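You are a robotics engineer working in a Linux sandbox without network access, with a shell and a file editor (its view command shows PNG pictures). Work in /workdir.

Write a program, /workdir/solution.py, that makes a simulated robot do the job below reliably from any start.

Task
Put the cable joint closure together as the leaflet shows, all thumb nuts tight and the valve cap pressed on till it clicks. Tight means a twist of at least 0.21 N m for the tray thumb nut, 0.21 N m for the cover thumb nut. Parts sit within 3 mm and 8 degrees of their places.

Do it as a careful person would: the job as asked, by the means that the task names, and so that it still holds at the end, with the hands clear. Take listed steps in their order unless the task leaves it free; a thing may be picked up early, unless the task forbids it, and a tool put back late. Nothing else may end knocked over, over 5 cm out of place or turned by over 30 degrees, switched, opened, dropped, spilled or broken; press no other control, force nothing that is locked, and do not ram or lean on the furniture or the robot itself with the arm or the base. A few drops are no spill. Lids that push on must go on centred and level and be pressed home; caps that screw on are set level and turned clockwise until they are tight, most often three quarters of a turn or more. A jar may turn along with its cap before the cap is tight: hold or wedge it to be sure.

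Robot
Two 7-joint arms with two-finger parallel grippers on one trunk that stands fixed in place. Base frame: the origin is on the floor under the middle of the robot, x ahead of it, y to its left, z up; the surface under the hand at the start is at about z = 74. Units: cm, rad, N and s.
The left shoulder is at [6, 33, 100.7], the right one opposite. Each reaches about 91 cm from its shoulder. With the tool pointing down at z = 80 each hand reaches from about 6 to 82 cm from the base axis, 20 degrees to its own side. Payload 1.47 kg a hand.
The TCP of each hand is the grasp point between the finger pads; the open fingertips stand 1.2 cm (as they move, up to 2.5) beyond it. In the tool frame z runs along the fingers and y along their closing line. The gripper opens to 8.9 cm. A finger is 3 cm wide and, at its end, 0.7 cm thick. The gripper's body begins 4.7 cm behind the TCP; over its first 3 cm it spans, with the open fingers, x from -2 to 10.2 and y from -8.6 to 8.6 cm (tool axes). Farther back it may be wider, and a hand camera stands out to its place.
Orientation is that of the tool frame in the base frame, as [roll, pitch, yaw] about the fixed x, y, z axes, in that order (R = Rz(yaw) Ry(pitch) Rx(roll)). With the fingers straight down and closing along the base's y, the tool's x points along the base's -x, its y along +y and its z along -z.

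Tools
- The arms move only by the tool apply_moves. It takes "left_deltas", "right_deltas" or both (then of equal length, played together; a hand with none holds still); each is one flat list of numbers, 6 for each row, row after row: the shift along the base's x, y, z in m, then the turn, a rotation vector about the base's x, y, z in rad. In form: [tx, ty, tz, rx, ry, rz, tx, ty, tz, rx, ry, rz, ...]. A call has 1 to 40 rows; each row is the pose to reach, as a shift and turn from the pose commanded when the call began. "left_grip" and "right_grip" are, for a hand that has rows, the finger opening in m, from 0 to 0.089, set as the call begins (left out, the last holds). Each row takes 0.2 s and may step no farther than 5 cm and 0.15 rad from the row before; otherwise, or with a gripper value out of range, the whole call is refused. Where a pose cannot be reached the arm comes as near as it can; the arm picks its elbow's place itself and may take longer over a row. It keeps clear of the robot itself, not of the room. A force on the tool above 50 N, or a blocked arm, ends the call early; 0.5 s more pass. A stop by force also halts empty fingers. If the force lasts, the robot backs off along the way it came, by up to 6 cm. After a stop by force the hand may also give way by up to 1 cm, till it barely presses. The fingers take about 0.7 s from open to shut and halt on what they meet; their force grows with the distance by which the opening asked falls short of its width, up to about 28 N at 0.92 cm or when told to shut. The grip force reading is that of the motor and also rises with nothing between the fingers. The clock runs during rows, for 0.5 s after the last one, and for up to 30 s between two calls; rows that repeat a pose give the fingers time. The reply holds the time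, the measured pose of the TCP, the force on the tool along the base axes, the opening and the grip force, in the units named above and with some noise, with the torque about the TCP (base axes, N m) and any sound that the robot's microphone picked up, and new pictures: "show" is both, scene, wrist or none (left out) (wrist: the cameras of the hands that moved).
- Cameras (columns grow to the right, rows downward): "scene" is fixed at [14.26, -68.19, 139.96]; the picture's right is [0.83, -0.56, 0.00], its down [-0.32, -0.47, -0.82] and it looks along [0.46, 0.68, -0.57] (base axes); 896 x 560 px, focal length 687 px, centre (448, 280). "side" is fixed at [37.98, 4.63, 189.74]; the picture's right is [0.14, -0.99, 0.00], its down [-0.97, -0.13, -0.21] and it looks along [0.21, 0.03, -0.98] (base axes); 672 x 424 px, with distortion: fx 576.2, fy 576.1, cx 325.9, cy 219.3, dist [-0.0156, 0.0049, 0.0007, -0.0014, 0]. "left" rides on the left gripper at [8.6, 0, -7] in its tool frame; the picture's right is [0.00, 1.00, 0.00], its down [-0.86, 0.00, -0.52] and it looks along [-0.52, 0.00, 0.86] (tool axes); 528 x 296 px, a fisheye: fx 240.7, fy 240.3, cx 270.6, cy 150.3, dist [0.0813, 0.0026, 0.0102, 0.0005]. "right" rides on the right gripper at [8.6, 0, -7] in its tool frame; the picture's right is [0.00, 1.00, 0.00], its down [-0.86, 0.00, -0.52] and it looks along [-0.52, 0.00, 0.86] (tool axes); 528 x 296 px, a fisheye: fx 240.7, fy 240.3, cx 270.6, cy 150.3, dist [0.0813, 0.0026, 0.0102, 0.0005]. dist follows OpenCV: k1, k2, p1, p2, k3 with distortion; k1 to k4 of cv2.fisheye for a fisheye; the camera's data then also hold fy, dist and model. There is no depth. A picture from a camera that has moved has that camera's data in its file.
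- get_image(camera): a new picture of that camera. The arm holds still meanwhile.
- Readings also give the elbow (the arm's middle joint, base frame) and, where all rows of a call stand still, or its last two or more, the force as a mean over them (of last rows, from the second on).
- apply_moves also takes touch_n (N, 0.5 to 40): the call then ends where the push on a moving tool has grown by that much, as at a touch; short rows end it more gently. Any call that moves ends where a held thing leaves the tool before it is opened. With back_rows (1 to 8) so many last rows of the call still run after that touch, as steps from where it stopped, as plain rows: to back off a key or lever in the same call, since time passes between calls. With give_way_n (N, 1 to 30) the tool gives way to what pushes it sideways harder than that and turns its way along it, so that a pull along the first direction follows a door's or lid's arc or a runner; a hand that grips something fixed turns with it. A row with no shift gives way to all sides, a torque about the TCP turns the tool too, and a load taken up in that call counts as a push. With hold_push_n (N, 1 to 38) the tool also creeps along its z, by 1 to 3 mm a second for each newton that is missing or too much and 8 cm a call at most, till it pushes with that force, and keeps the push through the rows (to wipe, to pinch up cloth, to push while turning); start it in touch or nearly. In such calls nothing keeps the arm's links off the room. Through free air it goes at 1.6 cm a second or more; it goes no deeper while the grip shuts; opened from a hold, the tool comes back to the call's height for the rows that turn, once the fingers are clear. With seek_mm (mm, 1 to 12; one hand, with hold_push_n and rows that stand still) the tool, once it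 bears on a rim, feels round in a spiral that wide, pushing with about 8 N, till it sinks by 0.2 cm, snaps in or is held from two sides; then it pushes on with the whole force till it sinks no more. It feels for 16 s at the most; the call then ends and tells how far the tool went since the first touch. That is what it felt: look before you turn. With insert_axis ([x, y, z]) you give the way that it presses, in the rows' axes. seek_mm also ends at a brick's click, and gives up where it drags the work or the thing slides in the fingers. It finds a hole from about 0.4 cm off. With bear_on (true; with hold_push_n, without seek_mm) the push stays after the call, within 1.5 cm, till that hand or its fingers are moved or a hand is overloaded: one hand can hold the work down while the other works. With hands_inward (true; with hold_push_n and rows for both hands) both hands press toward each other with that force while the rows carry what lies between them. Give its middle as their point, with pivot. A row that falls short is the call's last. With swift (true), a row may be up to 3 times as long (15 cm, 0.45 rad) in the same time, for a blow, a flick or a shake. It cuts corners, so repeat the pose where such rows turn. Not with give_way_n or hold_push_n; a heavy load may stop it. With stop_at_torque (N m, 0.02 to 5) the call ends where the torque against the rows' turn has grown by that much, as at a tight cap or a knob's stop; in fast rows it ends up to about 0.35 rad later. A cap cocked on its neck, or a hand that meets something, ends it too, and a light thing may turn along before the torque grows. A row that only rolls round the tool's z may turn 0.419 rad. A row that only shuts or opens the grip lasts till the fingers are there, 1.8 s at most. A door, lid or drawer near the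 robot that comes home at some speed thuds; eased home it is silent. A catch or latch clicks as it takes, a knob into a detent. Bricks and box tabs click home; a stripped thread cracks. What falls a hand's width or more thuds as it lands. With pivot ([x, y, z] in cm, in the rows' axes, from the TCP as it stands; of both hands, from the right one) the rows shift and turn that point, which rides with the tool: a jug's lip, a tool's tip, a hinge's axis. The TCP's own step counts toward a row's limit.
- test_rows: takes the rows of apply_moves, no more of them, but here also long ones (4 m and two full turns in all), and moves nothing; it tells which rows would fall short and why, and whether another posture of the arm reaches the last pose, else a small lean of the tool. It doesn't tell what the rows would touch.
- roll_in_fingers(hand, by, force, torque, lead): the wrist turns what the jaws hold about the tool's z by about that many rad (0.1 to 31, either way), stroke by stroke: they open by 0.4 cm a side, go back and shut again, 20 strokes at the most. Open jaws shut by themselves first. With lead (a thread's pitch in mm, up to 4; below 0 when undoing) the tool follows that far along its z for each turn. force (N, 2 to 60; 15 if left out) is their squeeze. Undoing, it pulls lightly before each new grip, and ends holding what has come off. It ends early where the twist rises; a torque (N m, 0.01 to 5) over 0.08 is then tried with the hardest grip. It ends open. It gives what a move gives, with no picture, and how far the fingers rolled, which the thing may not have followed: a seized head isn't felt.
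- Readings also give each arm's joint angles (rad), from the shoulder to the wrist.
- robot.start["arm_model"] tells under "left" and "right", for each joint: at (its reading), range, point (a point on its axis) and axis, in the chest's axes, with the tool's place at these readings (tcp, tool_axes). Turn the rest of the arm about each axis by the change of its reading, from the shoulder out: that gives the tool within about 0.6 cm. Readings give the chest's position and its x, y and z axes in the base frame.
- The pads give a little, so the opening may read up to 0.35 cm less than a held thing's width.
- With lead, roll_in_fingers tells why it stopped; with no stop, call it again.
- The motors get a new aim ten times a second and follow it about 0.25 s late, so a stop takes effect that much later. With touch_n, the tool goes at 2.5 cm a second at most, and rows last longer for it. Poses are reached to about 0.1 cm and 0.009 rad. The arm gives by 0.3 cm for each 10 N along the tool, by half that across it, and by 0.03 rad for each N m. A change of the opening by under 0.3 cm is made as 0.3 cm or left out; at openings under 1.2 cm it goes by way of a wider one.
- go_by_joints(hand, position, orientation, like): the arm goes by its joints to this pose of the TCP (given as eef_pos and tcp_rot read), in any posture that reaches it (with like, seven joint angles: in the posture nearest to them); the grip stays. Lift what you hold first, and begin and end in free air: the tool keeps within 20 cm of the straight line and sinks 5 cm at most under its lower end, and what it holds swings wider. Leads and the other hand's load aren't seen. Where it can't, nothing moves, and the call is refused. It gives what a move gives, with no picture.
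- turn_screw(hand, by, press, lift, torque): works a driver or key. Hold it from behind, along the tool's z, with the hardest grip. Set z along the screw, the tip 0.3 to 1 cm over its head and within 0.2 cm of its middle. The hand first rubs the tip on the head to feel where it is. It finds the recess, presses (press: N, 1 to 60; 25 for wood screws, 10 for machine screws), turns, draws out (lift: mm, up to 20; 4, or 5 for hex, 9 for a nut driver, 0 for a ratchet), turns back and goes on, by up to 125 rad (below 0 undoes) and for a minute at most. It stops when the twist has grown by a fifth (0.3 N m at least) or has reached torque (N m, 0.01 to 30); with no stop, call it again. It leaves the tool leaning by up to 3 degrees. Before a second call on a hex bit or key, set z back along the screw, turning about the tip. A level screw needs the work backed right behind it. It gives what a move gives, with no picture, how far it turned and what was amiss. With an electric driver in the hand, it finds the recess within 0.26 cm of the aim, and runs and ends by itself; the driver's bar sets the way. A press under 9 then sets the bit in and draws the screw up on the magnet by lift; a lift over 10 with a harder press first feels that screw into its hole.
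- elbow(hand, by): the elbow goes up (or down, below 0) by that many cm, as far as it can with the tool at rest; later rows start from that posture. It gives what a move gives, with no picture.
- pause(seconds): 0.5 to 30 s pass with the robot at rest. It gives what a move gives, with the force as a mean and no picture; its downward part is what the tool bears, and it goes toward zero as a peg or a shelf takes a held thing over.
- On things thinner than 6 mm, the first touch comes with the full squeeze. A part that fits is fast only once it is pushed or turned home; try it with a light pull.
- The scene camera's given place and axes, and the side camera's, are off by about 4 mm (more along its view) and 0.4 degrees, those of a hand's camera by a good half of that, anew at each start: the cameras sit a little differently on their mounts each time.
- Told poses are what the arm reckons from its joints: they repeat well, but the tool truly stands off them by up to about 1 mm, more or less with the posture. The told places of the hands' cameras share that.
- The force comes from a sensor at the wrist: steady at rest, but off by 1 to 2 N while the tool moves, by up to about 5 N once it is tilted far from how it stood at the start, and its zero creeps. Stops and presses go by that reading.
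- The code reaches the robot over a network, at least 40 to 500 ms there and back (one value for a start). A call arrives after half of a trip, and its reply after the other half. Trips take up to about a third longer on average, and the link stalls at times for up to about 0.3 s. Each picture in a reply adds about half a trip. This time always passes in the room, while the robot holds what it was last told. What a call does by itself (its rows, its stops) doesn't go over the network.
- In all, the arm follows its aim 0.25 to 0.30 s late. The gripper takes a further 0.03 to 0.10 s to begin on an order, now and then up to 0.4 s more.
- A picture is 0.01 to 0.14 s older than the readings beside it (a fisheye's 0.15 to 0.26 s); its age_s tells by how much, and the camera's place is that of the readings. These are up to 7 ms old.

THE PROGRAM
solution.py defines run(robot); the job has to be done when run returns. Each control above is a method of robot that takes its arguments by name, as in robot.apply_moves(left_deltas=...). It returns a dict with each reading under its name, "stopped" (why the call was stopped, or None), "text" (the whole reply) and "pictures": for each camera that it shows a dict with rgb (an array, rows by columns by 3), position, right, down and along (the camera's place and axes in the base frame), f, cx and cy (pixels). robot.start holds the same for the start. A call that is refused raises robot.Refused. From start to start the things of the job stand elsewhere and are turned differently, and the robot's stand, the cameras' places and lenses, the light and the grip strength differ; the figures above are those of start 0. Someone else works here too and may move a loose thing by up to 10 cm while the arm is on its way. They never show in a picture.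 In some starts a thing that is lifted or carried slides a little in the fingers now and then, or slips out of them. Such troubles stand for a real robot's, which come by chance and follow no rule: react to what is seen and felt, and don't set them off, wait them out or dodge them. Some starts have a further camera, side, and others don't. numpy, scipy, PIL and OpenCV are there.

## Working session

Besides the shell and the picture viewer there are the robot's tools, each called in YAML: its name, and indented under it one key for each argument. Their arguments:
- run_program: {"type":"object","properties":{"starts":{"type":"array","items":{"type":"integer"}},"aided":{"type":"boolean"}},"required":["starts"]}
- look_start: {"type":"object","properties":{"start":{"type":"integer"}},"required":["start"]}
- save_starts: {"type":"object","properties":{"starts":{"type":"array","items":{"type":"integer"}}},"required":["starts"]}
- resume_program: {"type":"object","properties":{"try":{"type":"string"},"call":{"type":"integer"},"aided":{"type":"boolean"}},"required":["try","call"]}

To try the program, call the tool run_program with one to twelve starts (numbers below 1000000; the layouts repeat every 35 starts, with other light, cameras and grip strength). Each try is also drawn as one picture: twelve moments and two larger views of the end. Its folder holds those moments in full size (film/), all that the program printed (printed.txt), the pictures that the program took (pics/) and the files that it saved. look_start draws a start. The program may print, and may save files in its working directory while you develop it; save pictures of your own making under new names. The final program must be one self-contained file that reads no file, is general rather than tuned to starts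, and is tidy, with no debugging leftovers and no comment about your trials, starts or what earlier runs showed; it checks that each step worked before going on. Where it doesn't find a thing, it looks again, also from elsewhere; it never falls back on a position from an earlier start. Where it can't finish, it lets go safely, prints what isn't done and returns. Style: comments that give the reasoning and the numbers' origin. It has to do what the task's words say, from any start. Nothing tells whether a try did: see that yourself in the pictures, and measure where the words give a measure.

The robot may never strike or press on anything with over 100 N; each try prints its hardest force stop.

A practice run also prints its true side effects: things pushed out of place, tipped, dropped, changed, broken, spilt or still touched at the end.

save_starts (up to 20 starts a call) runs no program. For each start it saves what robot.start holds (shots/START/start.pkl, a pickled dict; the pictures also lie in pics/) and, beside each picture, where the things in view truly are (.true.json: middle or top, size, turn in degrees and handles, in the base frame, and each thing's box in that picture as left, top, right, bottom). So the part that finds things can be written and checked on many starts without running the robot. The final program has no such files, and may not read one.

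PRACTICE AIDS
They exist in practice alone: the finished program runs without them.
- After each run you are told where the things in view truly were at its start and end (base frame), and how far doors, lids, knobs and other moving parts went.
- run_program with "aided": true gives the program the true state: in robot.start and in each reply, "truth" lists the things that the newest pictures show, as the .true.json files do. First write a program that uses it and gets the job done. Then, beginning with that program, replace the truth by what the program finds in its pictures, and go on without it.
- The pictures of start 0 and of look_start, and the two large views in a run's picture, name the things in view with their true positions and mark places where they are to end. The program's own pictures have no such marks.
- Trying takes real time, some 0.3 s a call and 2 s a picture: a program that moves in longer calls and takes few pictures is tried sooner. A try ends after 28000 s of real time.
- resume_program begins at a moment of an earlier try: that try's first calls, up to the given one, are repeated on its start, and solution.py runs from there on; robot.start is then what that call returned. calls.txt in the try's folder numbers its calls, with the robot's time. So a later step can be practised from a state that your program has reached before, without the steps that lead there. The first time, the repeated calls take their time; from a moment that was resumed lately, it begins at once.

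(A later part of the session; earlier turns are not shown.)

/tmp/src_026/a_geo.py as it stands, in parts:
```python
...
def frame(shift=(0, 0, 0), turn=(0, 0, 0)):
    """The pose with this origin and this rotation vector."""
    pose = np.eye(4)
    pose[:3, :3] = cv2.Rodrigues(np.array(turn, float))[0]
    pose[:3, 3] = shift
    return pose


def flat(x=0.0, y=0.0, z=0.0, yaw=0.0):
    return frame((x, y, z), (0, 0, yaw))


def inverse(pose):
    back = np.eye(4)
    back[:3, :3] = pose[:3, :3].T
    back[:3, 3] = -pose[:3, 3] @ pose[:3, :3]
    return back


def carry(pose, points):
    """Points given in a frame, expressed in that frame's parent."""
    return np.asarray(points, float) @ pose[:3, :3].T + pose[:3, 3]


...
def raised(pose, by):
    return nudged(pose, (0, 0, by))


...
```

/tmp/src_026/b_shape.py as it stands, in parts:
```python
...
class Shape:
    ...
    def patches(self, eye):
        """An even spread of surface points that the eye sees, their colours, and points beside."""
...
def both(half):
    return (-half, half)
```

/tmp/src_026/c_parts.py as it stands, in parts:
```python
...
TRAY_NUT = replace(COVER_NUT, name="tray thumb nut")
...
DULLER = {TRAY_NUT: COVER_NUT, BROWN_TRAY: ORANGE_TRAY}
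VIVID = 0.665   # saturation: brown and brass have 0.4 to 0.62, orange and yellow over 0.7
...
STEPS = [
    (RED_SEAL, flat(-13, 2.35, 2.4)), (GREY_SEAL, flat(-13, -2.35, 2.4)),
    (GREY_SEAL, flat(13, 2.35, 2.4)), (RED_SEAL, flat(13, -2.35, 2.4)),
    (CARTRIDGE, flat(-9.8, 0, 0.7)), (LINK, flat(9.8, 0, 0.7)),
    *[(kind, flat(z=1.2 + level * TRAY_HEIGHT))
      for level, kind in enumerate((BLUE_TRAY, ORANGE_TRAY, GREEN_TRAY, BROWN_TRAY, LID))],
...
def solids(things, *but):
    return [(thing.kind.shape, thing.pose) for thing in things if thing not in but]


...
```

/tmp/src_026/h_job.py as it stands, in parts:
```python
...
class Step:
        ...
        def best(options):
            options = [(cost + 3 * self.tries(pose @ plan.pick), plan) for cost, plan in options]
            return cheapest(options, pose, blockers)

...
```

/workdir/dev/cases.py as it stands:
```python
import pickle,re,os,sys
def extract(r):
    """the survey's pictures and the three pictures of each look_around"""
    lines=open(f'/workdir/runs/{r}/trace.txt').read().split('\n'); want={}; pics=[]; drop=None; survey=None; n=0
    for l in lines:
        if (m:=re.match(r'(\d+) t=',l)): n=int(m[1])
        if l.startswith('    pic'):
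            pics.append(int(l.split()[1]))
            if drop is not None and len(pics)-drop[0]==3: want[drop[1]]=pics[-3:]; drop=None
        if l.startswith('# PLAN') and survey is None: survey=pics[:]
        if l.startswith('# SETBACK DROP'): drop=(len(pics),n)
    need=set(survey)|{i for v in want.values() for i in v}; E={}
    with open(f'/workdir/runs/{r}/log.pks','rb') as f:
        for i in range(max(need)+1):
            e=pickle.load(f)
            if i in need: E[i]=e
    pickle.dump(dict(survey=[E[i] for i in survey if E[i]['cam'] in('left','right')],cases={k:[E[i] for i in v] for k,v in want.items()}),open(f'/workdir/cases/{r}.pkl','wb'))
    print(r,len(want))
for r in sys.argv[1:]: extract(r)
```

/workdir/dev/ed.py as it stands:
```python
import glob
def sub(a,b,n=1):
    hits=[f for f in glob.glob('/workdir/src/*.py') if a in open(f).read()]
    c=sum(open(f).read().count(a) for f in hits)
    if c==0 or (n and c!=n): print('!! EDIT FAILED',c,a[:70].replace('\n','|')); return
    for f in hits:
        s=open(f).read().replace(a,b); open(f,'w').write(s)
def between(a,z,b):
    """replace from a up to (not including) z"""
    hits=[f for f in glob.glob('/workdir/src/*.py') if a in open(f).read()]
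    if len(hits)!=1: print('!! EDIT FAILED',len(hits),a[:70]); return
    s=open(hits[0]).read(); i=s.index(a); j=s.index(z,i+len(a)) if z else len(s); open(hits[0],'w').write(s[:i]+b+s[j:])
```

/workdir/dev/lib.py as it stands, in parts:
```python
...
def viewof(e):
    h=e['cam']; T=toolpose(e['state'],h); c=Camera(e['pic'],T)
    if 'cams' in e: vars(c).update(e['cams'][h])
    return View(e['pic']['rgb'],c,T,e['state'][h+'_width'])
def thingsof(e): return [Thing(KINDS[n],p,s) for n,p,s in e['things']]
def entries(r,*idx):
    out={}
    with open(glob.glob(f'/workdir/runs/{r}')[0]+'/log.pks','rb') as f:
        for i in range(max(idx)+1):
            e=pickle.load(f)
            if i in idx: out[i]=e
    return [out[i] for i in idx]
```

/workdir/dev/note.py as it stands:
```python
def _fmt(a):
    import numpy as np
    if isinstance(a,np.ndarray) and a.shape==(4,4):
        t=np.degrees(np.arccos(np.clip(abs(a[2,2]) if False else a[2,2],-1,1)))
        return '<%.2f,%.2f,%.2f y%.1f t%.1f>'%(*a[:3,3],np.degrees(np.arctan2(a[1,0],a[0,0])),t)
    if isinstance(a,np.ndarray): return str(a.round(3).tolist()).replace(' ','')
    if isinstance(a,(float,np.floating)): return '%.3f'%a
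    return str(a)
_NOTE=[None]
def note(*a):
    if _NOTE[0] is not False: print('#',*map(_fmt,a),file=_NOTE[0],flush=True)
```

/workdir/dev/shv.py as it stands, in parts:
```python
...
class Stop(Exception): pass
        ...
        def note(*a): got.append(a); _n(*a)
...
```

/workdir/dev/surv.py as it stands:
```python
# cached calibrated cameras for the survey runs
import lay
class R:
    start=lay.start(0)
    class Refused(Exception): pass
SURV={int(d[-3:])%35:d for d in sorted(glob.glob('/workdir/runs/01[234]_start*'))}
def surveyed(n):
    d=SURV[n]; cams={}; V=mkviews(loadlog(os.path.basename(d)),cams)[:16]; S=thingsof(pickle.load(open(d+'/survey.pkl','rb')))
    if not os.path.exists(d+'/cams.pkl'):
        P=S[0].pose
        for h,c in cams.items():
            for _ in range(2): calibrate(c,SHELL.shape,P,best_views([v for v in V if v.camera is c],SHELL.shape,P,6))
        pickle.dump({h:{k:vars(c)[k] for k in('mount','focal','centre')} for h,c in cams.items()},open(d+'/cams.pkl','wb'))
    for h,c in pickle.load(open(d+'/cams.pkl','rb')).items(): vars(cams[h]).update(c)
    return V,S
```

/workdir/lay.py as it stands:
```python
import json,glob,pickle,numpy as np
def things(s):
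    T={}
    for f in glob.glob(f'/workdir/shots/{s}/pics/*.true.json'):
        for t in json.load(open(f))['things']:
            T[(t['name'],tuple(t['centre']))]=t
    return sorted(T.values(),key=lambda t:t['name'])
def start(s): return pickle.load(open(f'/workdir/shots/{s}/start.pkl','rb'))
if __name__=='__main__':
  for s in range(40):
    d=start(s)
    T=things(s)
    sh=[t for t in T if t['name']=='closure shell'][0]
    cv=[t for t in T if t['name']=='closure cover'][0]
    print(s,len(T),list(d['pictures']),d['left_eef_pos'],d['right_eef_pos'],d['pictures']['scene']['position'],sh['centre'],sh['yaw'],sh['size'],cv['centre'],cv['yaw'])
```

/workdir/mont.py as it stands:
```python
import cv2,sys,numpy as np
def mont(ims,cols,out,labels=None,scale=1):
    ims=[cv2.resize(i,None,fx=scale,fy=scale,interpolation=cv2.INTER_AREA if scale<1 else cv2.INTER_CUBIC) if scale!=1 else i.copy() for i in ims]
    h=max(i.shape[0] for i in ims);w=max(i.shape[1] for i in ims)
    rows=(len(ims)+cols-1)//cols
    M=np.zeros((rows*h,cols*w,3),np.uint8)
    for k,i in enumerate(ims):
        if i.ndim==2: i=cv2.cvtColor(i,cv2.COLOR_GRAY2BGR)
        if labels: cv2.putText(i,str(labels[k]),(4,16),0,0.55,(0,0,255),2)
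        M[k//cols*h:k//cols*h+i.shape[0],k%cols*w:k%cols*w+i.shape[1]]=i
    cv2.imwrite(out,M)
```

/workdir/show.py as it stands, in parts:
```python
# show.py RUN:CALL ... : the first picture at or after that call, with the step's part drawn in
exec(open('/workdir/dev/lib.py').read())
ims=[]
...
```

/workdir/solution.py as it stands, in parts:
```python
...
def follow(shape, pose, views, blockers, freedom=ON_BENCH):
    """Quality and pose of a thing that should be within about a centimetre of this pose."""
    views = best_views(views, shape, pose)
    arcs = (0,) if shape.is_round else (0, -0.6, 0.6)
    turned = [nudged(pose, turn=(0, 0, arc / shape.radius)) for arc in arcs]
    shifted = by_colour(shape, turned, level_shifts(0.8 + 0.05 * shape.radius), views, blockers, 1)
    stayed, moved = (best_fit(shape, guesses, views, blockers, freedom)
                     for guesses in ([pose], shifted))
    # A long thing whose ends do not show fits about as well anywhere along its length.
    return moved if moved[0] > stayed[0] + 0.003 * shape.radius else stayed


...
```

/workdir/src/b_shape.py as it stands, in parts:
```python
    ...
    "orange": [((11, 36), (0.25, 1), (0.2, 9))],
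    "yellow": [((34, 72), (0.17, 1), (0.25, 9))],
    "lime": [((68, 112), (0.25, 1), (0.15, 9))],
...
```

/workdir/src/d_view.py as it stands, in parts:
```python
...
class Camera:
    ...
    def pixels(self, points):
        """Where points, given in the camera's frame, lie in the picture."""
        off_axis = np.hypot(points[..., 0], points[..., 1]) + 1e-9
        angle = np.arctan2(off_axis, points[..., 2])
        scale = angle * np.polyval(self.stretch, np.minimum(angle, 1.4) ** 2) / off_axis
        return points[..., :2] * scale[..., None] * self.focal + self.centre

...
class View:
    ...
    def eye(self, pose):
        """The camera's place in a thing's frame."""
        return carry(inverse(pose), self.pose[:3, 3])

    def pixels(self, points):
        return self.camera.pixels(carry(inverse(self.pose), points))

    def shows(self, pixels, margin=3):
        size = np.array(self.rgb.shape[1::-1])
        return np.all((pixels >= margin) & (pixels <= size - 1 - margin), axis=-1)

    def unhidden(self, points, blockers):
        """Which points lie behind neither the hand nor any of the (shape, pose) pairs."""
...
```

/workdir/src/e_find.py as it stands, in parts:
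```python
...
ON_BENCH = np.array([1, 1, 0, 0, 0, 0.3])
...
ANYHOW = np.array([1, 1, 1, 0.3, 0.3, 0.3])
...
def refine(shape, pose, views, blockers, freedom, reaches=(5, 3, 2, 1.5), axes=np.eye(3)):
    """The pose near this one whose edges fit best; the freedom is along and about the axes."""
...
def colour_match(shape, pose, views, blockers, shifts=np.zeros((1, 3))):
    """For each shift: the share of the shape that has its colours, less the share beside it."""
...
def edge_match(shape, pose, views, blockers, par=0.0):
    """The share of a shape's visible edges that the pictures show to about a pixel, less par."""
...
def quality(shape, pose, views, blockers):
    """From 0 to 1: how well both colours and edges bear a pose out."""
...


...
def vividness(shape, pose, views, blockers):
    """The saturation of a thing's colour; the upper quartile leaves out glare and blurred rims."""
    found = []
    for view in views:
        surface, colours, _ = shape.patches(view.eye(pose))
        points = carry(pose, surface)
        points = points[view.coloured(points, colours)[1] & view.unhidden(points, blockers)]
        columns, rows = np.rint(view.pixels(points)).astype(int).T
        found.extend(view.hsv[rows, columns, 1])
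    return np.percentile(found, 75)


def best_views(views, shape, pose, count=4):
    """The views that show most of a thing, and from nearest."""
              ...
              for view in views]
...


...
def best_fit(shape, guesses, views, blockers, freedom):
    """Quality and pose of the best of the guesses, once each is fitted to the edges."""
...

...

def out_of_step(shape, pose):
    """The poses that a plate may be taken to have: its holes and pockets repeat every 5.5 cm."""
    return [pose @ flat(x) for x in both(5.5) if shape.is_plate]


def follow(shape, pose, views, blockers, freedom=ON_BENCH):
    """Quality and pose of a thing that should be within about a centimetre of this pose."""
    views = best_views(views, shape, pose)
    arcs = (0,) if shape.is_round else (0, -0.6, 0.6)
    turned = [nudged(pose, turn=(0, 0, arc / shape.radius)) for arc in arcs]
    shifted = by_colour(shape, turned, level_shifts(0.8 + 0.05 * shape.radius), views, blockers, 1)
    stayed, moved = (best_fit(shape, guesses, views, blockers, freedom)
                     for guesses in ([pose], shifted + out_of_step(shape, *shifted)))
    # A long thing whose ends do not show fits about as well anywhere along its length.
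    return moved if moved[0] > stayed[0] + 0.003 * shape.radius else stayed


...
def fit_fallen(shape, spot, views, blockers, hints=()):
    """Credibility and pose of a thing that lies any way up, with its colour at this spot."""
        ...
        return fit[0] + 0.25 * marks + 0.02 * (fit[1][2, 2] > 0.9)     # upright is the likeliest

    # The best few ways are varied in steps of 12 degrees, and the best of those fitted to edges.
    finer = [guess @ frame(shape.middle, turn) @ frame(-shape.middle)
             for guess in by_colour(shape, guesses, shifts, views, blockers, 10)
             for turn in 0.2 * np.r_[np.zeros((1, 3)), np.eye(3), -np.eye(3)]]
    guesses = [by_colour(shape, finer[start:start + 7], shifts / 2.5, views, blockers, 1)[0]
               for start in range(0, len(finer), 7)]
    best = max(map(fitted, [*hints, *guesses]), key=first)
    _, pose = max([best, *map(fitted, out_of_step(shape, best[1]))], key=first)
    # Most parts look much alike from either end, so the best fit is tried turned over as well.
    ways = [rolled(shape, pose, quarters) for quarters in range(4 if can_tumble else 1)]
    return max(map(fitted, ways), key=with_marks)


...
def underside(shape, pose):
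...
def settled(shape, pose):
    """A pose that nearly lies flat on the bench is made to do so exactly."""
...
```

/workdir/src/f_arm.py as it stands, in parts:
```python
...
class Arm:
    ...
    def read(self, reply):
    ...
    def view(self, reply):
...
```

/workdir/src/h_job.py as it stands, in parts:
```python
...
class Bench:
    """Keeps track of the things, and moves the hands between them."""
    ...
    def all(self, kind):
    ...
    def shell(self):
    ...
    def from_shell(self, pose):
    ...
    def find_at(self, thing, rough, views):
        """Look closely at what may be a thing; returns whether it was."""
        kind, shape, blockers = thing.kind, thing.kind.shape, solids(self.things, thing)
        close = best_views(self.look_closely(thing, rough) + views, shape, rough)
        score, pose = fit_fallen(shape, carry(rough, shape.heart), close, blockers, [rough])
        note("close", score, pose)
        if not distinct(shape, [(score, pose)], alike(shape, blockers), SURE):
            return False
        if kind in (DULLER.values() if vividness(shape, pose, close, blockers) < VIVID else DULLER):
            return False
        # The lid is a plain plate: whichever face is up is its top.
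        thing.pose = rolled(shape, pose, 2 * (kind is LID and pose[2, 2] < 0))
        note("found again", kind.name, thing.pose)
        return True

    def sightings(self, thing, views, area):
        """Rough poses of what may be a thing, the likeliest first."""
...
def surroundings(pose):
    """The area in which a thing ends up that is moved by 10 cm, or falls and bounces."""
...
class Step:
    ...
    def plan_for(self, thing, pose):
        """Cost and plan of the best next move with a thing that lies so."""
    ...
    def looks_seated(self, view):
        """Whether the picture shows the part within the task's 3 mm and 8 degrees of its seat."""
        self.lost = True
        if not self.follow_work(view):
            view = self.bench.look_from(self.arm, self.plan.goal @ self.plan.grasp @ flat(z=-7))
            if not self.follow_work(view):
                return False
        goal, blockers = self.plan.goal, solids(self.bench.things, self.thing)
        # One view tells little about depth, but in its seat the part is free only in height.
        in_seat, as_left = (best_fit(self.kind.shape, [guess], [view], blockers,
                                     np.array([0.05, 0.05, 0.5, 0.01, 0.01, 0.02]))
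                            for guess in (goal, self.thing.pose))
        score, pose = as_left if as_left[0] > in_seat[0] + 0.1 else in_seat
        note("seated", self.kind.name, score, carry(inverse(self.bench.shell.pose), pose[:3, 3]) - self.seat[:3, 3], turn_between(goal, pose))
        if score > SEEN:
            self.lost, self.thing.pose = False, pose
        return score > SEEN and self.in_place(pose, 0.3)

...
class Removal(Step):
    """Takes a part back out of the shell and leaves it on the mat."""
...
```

View /tmp/o.png

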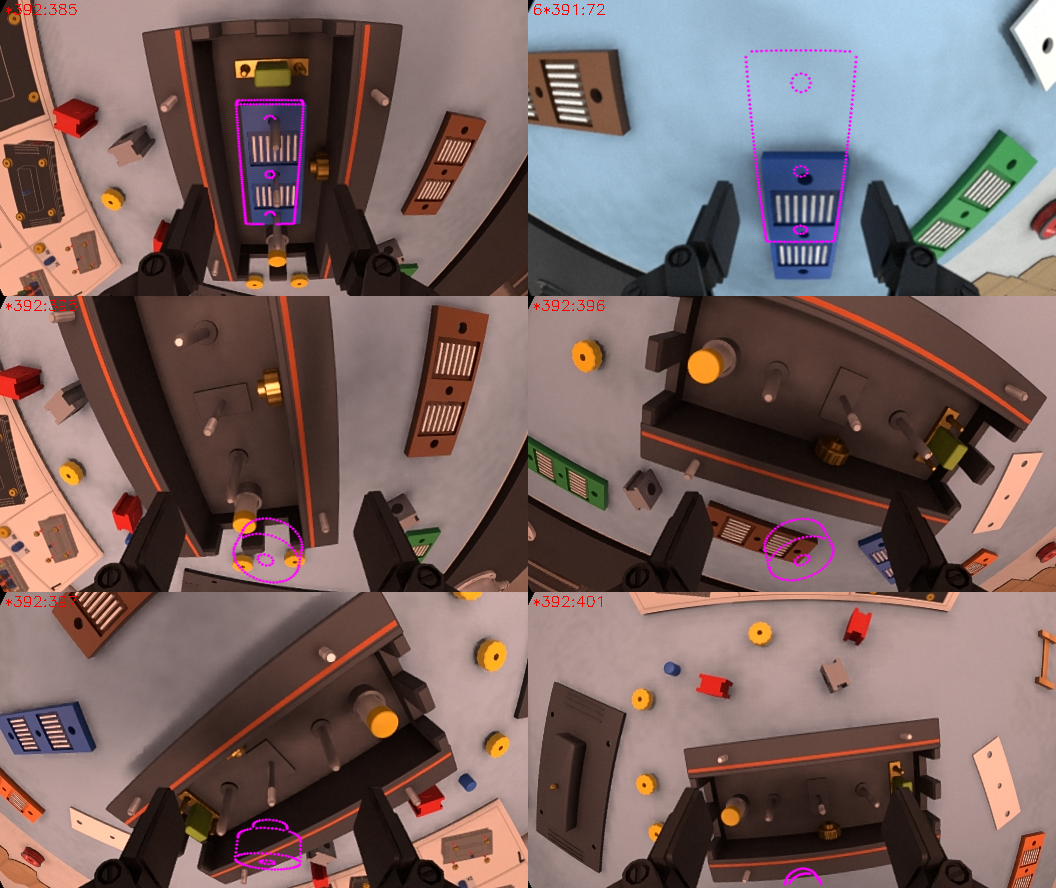

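```bash
cd /workdir && cat > /tmp/ed12.py <<'EOF'
exec(open('/workdir/dev/ed.py').read())
between('''def out_of_step(shape, pose):''','''def follow(shape, pose''','''def in_step(shape, fit, views, blockers):
    """The (quality, pose) fit, unless one is clearly better a hole (5.5 cm) along a plate.

    Holes and pockets repeat, so a pose that is out of step by one loses only about 0.25.
    """
    if not shape.is_plate:
        return fit
    other = best_fit(shape, [fit[1] @ flat(x) for x in both(5.5)], views, blockers, ON_BENCH)
    return other if other[0] > fit[0] + 0.15 else fit


''')
sub('''for guesses in ([pose], shifted + out_of_step(shape, *shifted)))''','''for guesses in ([pose], shifted))''')
sub('''    return moved if moved[0] > stayed[0] + 0.003 * shape.radius else stayed
''','''    fit = moved if moved[0] > stayed[0] + 0.003 * shape.radius else stayed
    return in_step(shape, fit, views, blockers)
''')
sub('''    best = max(map(fitted, [*hints, *guesses]), key=first)
    _, pose = max([best, *map(fitted, out_of_step(shape, best[1]))], key=first)
''','''    _, pose = in_step(shape, max(map(fitted, [*hints, *guesses]), key=first), views, blockers)
''')
sub('''        score, pose = as_left if as_left[0] > in_seat[0] + 0.1 else in_seat
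''','''        fit = as_left if as_left[0] > in_seat[0] + 0.1 else in_seat
        score, pose = in_step(self.kind.shape, fit, [view], blockers)
''')
EOF
python3 /tmp/ed12.py; cat > /tmp/t5.py <<'EOF'
exec(open('/workdir/dev/lib.py').read())
E=entries('036_start392',*range(234,241)); V=[viewof(e) for e in E]; S=thingsof(E[0]); t=[t for t in S if t.kind is TRAY_NUT][0]; B=solids(S,t); sh=TRAY_NUT.shape
P=flat(50.4,-13.1,76.15,np.radians(7))@frame(turn=(0,-np.pi/2,0))@frame(-sh.middle)
P=refine(sh,P,V[:3],B,ANYHOW); note(P)
for v in V:
    s,c,_=sh.patches(v.eye(P)); p=carry(P,s); px=np.rint(v.pixels(p)).astype(int); ok=v.shows(px)&v.unhidden(p,B)
    if ok.sum()>3: note(ok.mean(),np.percentile(v.hsv[px[ok,1],px[ok,0]],[20,50,80],axis=0).T.round(2),colour_match(sh,P,[v],B),edge_match(sh,P,[v],B))
note(quality(sh,P,V[:3],B))
EOF
python3 /tmp/t5.py
```

```text
# <51.15,-12.95,76.06 y7.1 t88.4>
# 0.484 [[40.93,42.66,70.22],[0.33,0.62,0.71],[0.45,0.59,1.19]] [0.547] 0.573
# 0.800 [[32.96,36.37,41.54],[0.64,0.81,0.92],[0.13,0.19,0.35]] [0.284] 0.338
# 0.476 [[39.79,42.93,77.27],[0.31,0.5,0.68],[0.38,0.55,1.02]] [0.464] 0.643
# 0.793 [[33.34,37.71,43.04],[0.61,0.76,0.91],[0.14,0.2,0.38]] [0.293] 0.461
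# 0.593 [[38.08,42.64,58.05],[0.43,0.62,0.85],[0.32,0.53,1.01]] [0.584] 0.591
# 0.429
```

```bash
cd /workdir && cat > /tmp/ed13.py <<'EOF'
exec(open('/workdir/dev/ed.py').read())
sub('''    "yellow": [((34, 72), (0.17, 1), (0.25, 9))],''','''    "yellow": [((34, 72), (0.17, 1), (0.25, 9)), ((29, 60), (0.5, 1), (0.07, 0.35))],''')
EOF
python3 /tmp/ed13.py; cat >> /tmp/t5.py <<'EOF'
exec(open('/workdir/dev/surv.py').read())
b=Bench(R); b.things=S; E0=entries('036_start392',*range(0,19)); b.at_first=[viewof(e) for e in E0[:18] if e['cam'] in('left','right')],solids(thingsof(E0[18]))
for vs in (V[3:],V):
    note('----'); b.sightings(t,vs,surroundings(P))
note(*fit_fallen(sh,carry(P,sh.middle),best_views(V,sh,P),B,[P]),vividness(sh,P,V[:3],B))
EOF
python3 /tmp/t5.py | cut -c1-150; sed -n 1,30p cases.py
```

```text
# <51.15,-12.95,76.06 y7.1 t88.4>
# 0.484 [[40.93,42.66,70.22],[0.33,0.62,0.71],[0.45,0.59,1.19]] [0.547] 0.573
# 0.800 [[32.96,36.37,41.54],[0.64,0.81,0.92],[0.13,0.19,0.35]] [0.838] 0.338
# 0.476 [[39.79,42.93,77.27],[0.31,0.5,0.68],[0.38,0.55,1.02]] [0.464] 0.643
# 0.793 [[33.34,37.71,43.04],[0.61,0.76,0.91],[0.14,0.2,0.38]] [0.763] 0.461
# 0.593 [[38.08,42.64,58.05],[0.43,0.62,0.85],[0.32,0.53,1.01]] [0.683] 0.591
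# 0.600
# ----
#    cand yellow 0.681 <51.12,-12.97,76.01 y7.4 t87.4> 3.000
#    cand yellow 0.632 <48.90,-13.29,75.95 y6.9 t92.5> 3.000
#    cand yellow 0.525 <52.98,-1.70,79.73 y-27.2 t157.4> -0.476
#    cand yellow 0.509 <52.96,-1.71,79.73 y-25.1 t155.8> -0.449
#    cand yellow 0.447 <56.85,-20.67,74.98 y96.8 t75.7> 3.000
#    cand yellow 0.445 <49.35,-13.34,74.00 y-0.0 t0.0> 3.000
#    cand yellow 0.373 <53.82,-21.01,74.95 y95.5 t78.3> 3.000
#    cand yellow 0.149 <50.65,-0.55,74.00 y0.0 t0.0> 1.780
# ----
#    cand yellow 0.883 <73.64,-4.94,74.00 y0.0 t0.0> -0.320
#    cand yellow 0.838 <73.60,-4.98,74.00 y4.4 t0.0> -0.320
#    cand yellow 0.582 <49.83,-13.11,77.45 y-69.3 t171.6> 3.000
#    cand yellow 0.425 <53.12,-1.00,78.88 y-90.7 t117.0> -0.565
#    cand yellow 0.423 <53.78,-1.26,78.90 y-128.4 t116.4> -0.594
#    cand yellow 0.357 <57.06,-22.61,75.34 y96.8 t90.0> 3.000
#    cand yellow 0.342 <49.90,-12.62,74.00 y0.0 t0.0> 3.000
#    cand yellow 0.341 <49.90,-12.63,74.00 y0.0 t0.0> 3.000
#    cand yellow 0.288 <53.45,-21.04,76.22 y63.4 t88.8> 3.000
#    cand yellow 0.138 <50.64,-1.07,74.00 y-0.0 t0.0> 1.598
# 0.635 <51.15,-12.95,76.05 y7.4 t88.4> 0.879sed: can't read cases.py: No such file or directory
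```

```bash
cd /workdir && cat > /tmp/ed14.py <<'EOF'
exec(open('/workdir/dev/ed.py').read())
sub('''        if kind in (DULLER.values() if vividness(shape, pose, close, blockers) < VIVID else DULLER):
            return False
''','''        # In the shell it is too dark to tell tones apart, but there only the fallen part can lie.
        ruled_out = DULLER.values() if vividness(shape, pose, close, blockers) < VIVID else DULLER
        if kind in ruled_out and self.from_shell(pose) > 0:
            return False
''')
sub('''        found.extend(view.hsv[rows, columns, 1])
''','''        _, saturation, value = view.hsv[rows, columns].T
        found.extend(saturation * (value > 0.25))
''')
EOF
python3 /tmp/ed14.py; cat > /tmp/t6.py <<'EOF'
exec(open('/workdir/dev/lib.py').read())
exec(open('/workdir/dev/surv.py').read())
e=entries('036_start392',234)[0]; b=Bench(R); b.things=thingsof(e); b.clutter=e['clutter'].astype(float)
for (k,seat) in STEPS[:4]:
    t=[t for t in b.all(k) if t.seat is None][0]; t.seat=seat; t.pose=b.shell.pose@seat
st=Removal(b,*STEPS[11]); t=st.thing=b.all(TRAY_NUT)[0]; sh=t.kind.shape
for x,y,roll in((1.3,-4,-90),(1.3,-4,90),(5,4,90),(-4,4,-90),(0,3.45,0),(5.5,-3.45,180),(-8,3.3,180)):
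    P=b.shell.pose@frame((x,y,2),(np.radians(roll),0,0))@frame(-sh.middle); P=settled(sh,raised(P,74.8-underside(sh,P))); t.pose=P
    t0=time.time(); c,p=st.plan_for(t,P); note(x,y,roll,c,p and (inverse(b.shell.pose)@P@p.pick),p and p.goal,time.time()-t0)
EOF
python3 /tmp/t6.py
```

```text
# 1.300 -4 -90 inf None None 2.659
# 1.300 -4 90 inf None None 2.655
# 5 4 90 inf None None 2.396
# -4 4 -90 inf None None 2.609
# 0 3.450 0 5.434 <-0.03,2.45,3.76 y88.1 t180.0> <67.50,-32.00,74.00 y-60.0 t0.0> 7.551
# 5.500 -3.450 180 24.403 <5.52,-2.69,3.73 y88.1 t165.0> <67.50,-32.00,75.60 y-180.0 t180.0> 7.652
# -8 3.300 180 34.456 <-8.00,3.30,3.44 y-91.9 t180.0> <37.50,2.50,75.60 y150.0 t180.0> 8.655
```

```bash
cd /workdir && wc -l src/*.py && cat src/g_plan.py
```

```text
    95 src/a_geo.py
   202 src/b_shape.py
   227 src/c_parts.py
   134 src/d_view.py
   329 src/e_find.py
   215 src/f_arm.py
   223 src/g_plan.py
   770 src/h_job.py
  2195 total
# ------------------------------------------------------------------------------------------------
# Choosing grasps
# ------------------------------------------------------------------------------------------------

CRUISE = TABLE + 15.0   # TCP height at which any held part clears the studs, and a nut the valve
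TIP_MARGIN = 0.12       # fingertips stay this far above the bench
ROOMY, SNUG = 0.7, 0.3  # air between each finger and the part, before and after holding it
SCANT = 0.2             # all that the seals leave a finger beside the fitted earth link
CLOCK = np.arange(12) * np.pi / 6
QUARTER_ROLL = (np.pi / 2, 0, 0)


@dataclass
class Plan:
    """How one arm takes a part, and where to."""
    pick: np.ndarray            # the tool's pose in the part's frame, as the fingers close
    grasp: np.ndarray           # the same once they have squared the part up between them
    width: float
    fits: bool                  # whether it goes to its seat, or only to a better place to take it
    arm: Arm = None
    goal: np.ndarray = None     # the part's pose at the end
    air: float = ROOMY


def hand_points(opening):
    """Points all over the hand and its camera's bracket, in the tool's frame."""
    points = []
    for low, high in [*gripper_shape(opening).boxes, np.array([(2, -3, -13), (11.5, 3, -5.2)])]:
        counts = np.ceil((high - low) / (0.6 if (high - low).max() < 4 else 1.3)).astype(int) + 1
        block = grid(*map(np.linspace, low, high, counts))
        points.append(block[((block == low) | (block == high)).any(1)])
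    return np.vstack(points)


def crowding(tool, opening, blockers):
    """A cost for how close the hand comes to other things; inf if they bar its way in."""
    hand = hand_points(opening)
    points = carry(tool, hand)
    # The hand's model is on the large side, so an overlap of 2 mm is still worth a gentle try.
    if (points[hand[:, 2] < -4.6, 2].min() < TABLE + 0.5
            or hindrance(points, tool[:3, 2], blockers, -0.2) > 0.3):
        return np.inf
    room = clearance(points, blockers)
    return max(0, 1.2 - room) ** 2 + (8 - 20 * room) * (room < 0)


def blindness(tool, blockers):
    """A cost for having other things between the camera and the part, on the last 3 cm in."""
    sight = np.linspace((8.6, 0, -10), (0.7, 0, 0), 15)
    return 2.0 * (clearance(carry(tool, sight), blockers) < 0.6)


def holds(kind, anyhow):
    """Cost, width and place in the part's frame of each way to hold it, and whether it will do
    for fitting.  The fingers close along the place's y."""
    shape, usual = kind.shape, kind.grips[0][1]
    # A tray that lies far off is taken by its near end, a part in a corner with the fingers' edges.
    offsets = (0, -2.5, 2.5, -5, 5) if shape.is_plate else (0, -1, 1) if anyhow else (0,)
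    for offset in offsets:
        cost = 0.02 * offset ** 2 if shape.is_plate else abs(offset)
        for yaw, width in [(yaw, usual) for yaw in CLOCK / 2] if shape.is_round else kind.grips:
            place = flat(z=kind.tip + kind.bite, yaw=yaw) @ flat(offset)
            yield cost + 0.5 * (width != usual), width, place, width == usual
        # By top and underside.  A tray then stands on edge; against a wall, only that edge is free.
        for y in both(2.1) + both(2.7) if shape.is_plate else (0,):
            place = frame((offset, y, shape.middle[2]), QUARTER_ROLL)
            yield cost + (3 if abs(y) > 2.5 else 1), shape.high[2], place, False


def grasps(kind, pose, anyhow=False):
    """Costs and plans, as yet without arm or goal, of the ways to take a part that lies so.

    The hand may lean about the fingers' closing line.  If any grasp will do, it may also lean
    along that line, as far as both fingers still meet the part.
    """
    floor = max(TABLE + TIP_MARGIN, underside(kind.shape, pose) + min(kind.tip, TIP_MARGIN))
    skews = (0, -1, 1) if anyhow and not kind.shape.is_round else (0,)
    for (cost, width, place, usual), flip, lean, skew in itertools.product(
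            holds(kind, anyhow), (0, np.pi), np.arange(-12, 12) * np.pi / 12, skews):
        fits = usual and abs(lean) < (0.01 if kind.twist else 0.3) and not skew
        square = place @ flat(yaw=flip) @ frame(turn=(0, lean, 0)) @ DOWN
        askew = square @ frame(turn=(skew * min(0.4, 1.2 * kind.bite / width), 0, 0))
        tool = pose @ askew
        if tilt(tool) < np.pi - MAX_LEAN or not (fits or anyhow):
            continue
        # A leaning finger reaches lowest with one corner, so that corner is brought to the part.
        tool = tool @ frame((tool[2, 0], 0, kind.bite - finger_length(width)))
        corners = grid(both(1.5), both(width / 2 + 1), [finger_length(width)])
        rise = max(0, floor - carry(tool, corners)[:, 2].min())
        pick = inverse(pose) @ raised(tool, rise)
        if fits:
            pick = raised(pick, max(0, kind.tip - carry(pick, corners)[:, 2].min()))
        grasp = square @ inverse(askew) @ pick
        yield cost + 4 * abs(skew) + looseness(kind, grasp, width), Plan(pick, grasp, width, fits)


def looseness(kind, grasp, width):
    """A cost for having less than half a square centimetre (10 cells) of a pad on the part."""
    xs, zs = np.linspace(-1.35, 1.35, 10), finger_length(width) - np.arange(0.1, 2, 1 / 6)
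    cells = min((kind.shape.distance(carry(grasp, grid(xs, [y], zs))) < 0).sum()
                for y in both(width / 2 - 0.1))
    return max(0, 10 - cells) / 2 if cells > 2 else np.inf


def likenesses(kind, pose):
    """All poses in which the part sits the same as in this one."""
    return [pose @ flat(yaw=yaw) for yaw in (CLOCK if kind.shape.is_round else (0, np.pi))]


def cheapest(options, pose, blockers):
    """Cost and plan of the best of the (cost so far, plan) options, once crowding is counted."""
    best, taking = (np.inf, None), {}
    for cost, plan in sorted(options, key=first):
        if cost >= best[0]:
            break
        if id(plan.pick) not in taking:
            blind = blindness(pose @ plan.pick, blockers)
            # A fifth more air is allowed for, lest a finger's back land on a rim by a hair.
            taking[id(plan.pick)] = min(
                (crowding(pose @ plan.pick, plan.width + 2.4 * air, blockers) + blind + risk, air)
                for air, risk in ((ROOMY, 0), (SNUG, 0.7)))
        extra, plan.air = taking[id(plan.pick)]
        if cost + extra < best[0]:
            cost += extra + crowding(plan.goal @ plan.grasp, plan.width + 2 * SCANT, blockers)
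            best = min(best, (cost, plan), key=first)
    return best


def fitting_options(arms, kind, pose, seat):
    """Ways to take a part from where it lies straight to its seat."""
    for (cost, plan), arm in itertools.product(grasps(kind, pose), arms):
        taking = cost + arm.strain(pose @ plan.pick)
        for goal in likenesses(kind, seat) if np.isfinite(taking) else ():
            start, end = arm.winding(pose @ plan.pick), arm.winding(goal @ plan.grasp)
            # A nut needs room for a long first stroke, to catch the thread.
            if not kind.twist or end > 1.0:
                yield (taking + arm.strain(goal @ plan.grasp) + 0.05 * abs(end - start),
                       replace(plan, arm=arm, goal=goal))


def stood_at(spot, yaw, way_up, kind, plan):
    """A held part's pose when it, or else a fingertip, comes down on the bench; and its drop."""
    pose = nudged(way_up, np.r_[spot, 0] - way_up[:3, 3], (0, 0, yaw))
    corners = carry(pose @ plan.grasp, grid(both(1.5), [0], [finger_length(plan.width)]))
    bottom = underside(kind.shape, pose)
    drop = max(0, bottom - corners[:, 2].min() + TIP_MARGIN / 2)
    return raised(pose, TABLE - bottom + drop), drop


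def ways_up(kind, grasp):
    """The ways up in which a part that is held so can be let go."""
    closing, by_faces = grasp[:3, 1], abs(grasp[2, 1]) > 0.5
    ways = [frame(turn=closing * quarters * np.pi / 2) for quarters in range(4)]
    if by_faces:
        ways = [frame(turn=QUARTER_ROLL) @ way for way in ways]
    if kind.shape.is_plate:
        # It does not stand on its end, but from a slant it lies down flat.  With a finger under
        # it, the hand can lower it to 30 degrees; turning it over lengthways, to 75 degrees.
        slant = np.radians((30, 0, 0) if by_faces else (0, 75, 0))
        ways = [*ways[::2], frame(turn=slant), frame(turn=-slant)]
    return [way for way in ways if tilt(way @ grasp) > np.pi - MAX_LEAN]


def righting_cost(arms, spot, yaw, blockers):
    """How hard it is to get at a part that lies on this spot, with its foot pointing this way."""
    tool = flat(*spot, TABLE + 1.8, yaw) @ frame(turn=(0, -np.pi / 4, 0)) @ DOWN @ flat(z=-2)
    return min(7, min(arm.strain(tool) for arm in arms) + crowding(tool, 4, blockers))


def staging_options(arm, arms, kind, pose, seat, spot, blockers):
    """Ways for one arm to stand a part on a free spot from which it can be fitted.

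    A small one that is upside down takes two such moves: the first lays it on its side.  One that
    lies in a corner may have to be carried out as it lies.
    """
    fitting = [min([10, *map(first, fitting_options(arms, kind, flat(*spot, TABLE, yaw), seat))])
               for yaw in CLOCK[:1 if kind.shape.is_round else 6]]
    righting = [min(fitting) + righting_cost(arms, spot, yaw, blockers) for yaw in CLOCK]
    for cost, plan in grasps(kind, pose, anyhow=True):
        taking = cost + arm.strain(pose @ plan.pick)
        ways = ways_up(kind, plan.grasp) if np.isfinite(taking) else ()
        for way_up, (index, yaw) in itertools.product(ways, enumerate(CLOCK)):
            goal, drop = stood_at(spot, yaw, way_up, kind, plan)
            foot = round(np.arctan2(-goal[1, 2], -goal[0, 2]) / CLOCK[1])
            onward = righting[foot] if tilt(goal) > 1.5 else fitting[index % len(fitting)]
            onward += 2 * tilt(goal) + tilt(goal) ** 2     # the moves that righting it still takes
            yield (taking + arm.strain(goal @ plan.grasp) + 3 * drop + onward,
                   replace(plan, arm=arm, goal=goal, fits=False))


def shoves(shape, pose, blockers):
    """The level pushes that a plate would give way to, each with the pose it would leave it in."""
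    points, middle = carry(pose, shape.points), carry(pose, shape.middle)
    for axis, sign in itertools.product(pose[:3, :2].T, (-1, 1)):
        way, slope = unit(sign * axis * (1, 1, 0)), np.arcsin(np.clip(sign * axis[2], -1, 1))
        if abs(slope) < 0.3:
            for length in (3, 6, 9, 12):
                if clearance(points + length * way, blockers) < -0.1:
                    break
                yield length * way, nudged(pose, length * way)
        elif 0.3 < slope < 1.3:
            # It leans on something.  Pushed at its foot, it slides up that and stands on edge.
            length = np.ptp(points @ way) - shape.high[2] - 0.2
            after = nudged(pose, turn=np.cross(way, (0, 0, 1)) * (np.pi / 2 - slope))
            after = nudged(after, middle + way * length / 2 - carry(after, shape.middle))
            yield length * way, raised(after, underside(shape, pose) - underside(shape, after))


def shoving_options(arms, shape, pose, shift, blockers):
    """Cost, arm and first tool pose of each way to push a plate by this shift, fingers shut."""
    points, way = carry(pose, shape.points), unit(shift)
    behind = carry(pose, shape.middle)
    behind += way * ((points @ way).min() - behind @ way - 1.5 - ROOMY)
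    # The foot of a leaning plate is met higher up, at the corner of its edge.
    behind[2] = points[:, 2].min() + np.clip(np.ptp(points[:, 2]) / 8, TIP_MARGIN, 0.55)
    for aside, yaw, arm in itertools.product((0, *both(1.4), *both(2.7)), CLOCK[::3], arms):
        start = flat(*behind, np.arctan2(way[1], way[0])) @ flat(0, aside, finger_length(0), yaw)
        tools = [nudged(start @ DOWN, share * shift) for share in (0, 0.5, 1)]
        cost = max(map(arm.strain, tools)) + 0.2 * abs(aside) + 0.1 * np.linalg.norm(shift)
        if np.isfinite(cost):
            yield cost + max(crowding(tool, 0, blockers) for tool in tools), arm, tools[0]
```

```bash
cd /workdir && cat /tmp/t6.py; cat build.py; cat dev/ed.py
```

```text
exec(open('/workdir/dev/lib.py').read())
exec(open('/workdir/dev/surv.py').read())
e=entries('036_start392',234)[0]; b=Bench(R); b.things=thingsof(e); b.clutter=e['clutter'].astype(float)
for (k,seat) in STEPS[:4]:
    t=[t for t in b.all(k) if t.seat is None][0]; t.seat=seat; t.pose=b.shell.pose@seat
st=Removal(b,*STEPS[11]); t=st.thing=b.all(TRAY_NUT)[0]; sh=t.kind.shape
for x,y,roll in((1.3,-4,-90),(1.3,-4,90),(5,4,90),(-4,4,-90),(0,3.45,0),(5.5,-3.45,180),(-8,3.3,180)):
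    P=b.shell.pose@frame((x,y,2),(np.radians(roll),0,0))@frame(-sh.middle); P=settled(sh,raised(P,74.8-underside(sh,P))); t.pose=P
    t0=time.time(); c,p=st.plan_for(t,P); note(x,y,roll,c,p and (inverse(b.shell.pose)@P@p.pick),p and p.goal,time.time()-t0)
import glob,sys,re
src=''.join(open(f).read() for f in sorted(glob.glob('/workdir/src/*.py')))
if sys.argv[1:]==['final']:
    src=''.join(l for l in src.splitlines(True) if not l.lstrip().startswith('note('))
else:
    src+='\n'+''.join(open('/workdir/dev/'+f).read()+'\n' for f in ['note.py','spy.py']+sys.argv[1:])
compile(src,'solution.py','exec')
open('/workdir/solution.py','w').write(src)
import glob
def sub(a,b,n=1):
    hits=[f for f in glob.glob('/workdir/src/*.py') if a in open(f).read()]
    c=sum(open(f).read().count(a) for f in hits)
    if c==0 or (n and c!=n): print('!! EDIT FAILED',c,a[:70].replace('\n','|')); return
    for f in hits:
        s=open(f).read().replace(a,b); open(f,'w').write(s)
def between(a,z,b):
    """replace from a up to (not including) z"""
    hits=[f for f in glob.glob('/workdir/src/*.py') if a in open(f).read()]
    if len(hits)!=1: print('!! EDIT FAILED',len(hits),a[:70]); return
    s=open(hits[0]).read(); i=s.index(a); j=s.index(z,i+len(a)) if z else len(s); open(hits[0],'w').write(s[:i]+b+s[j:])
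```

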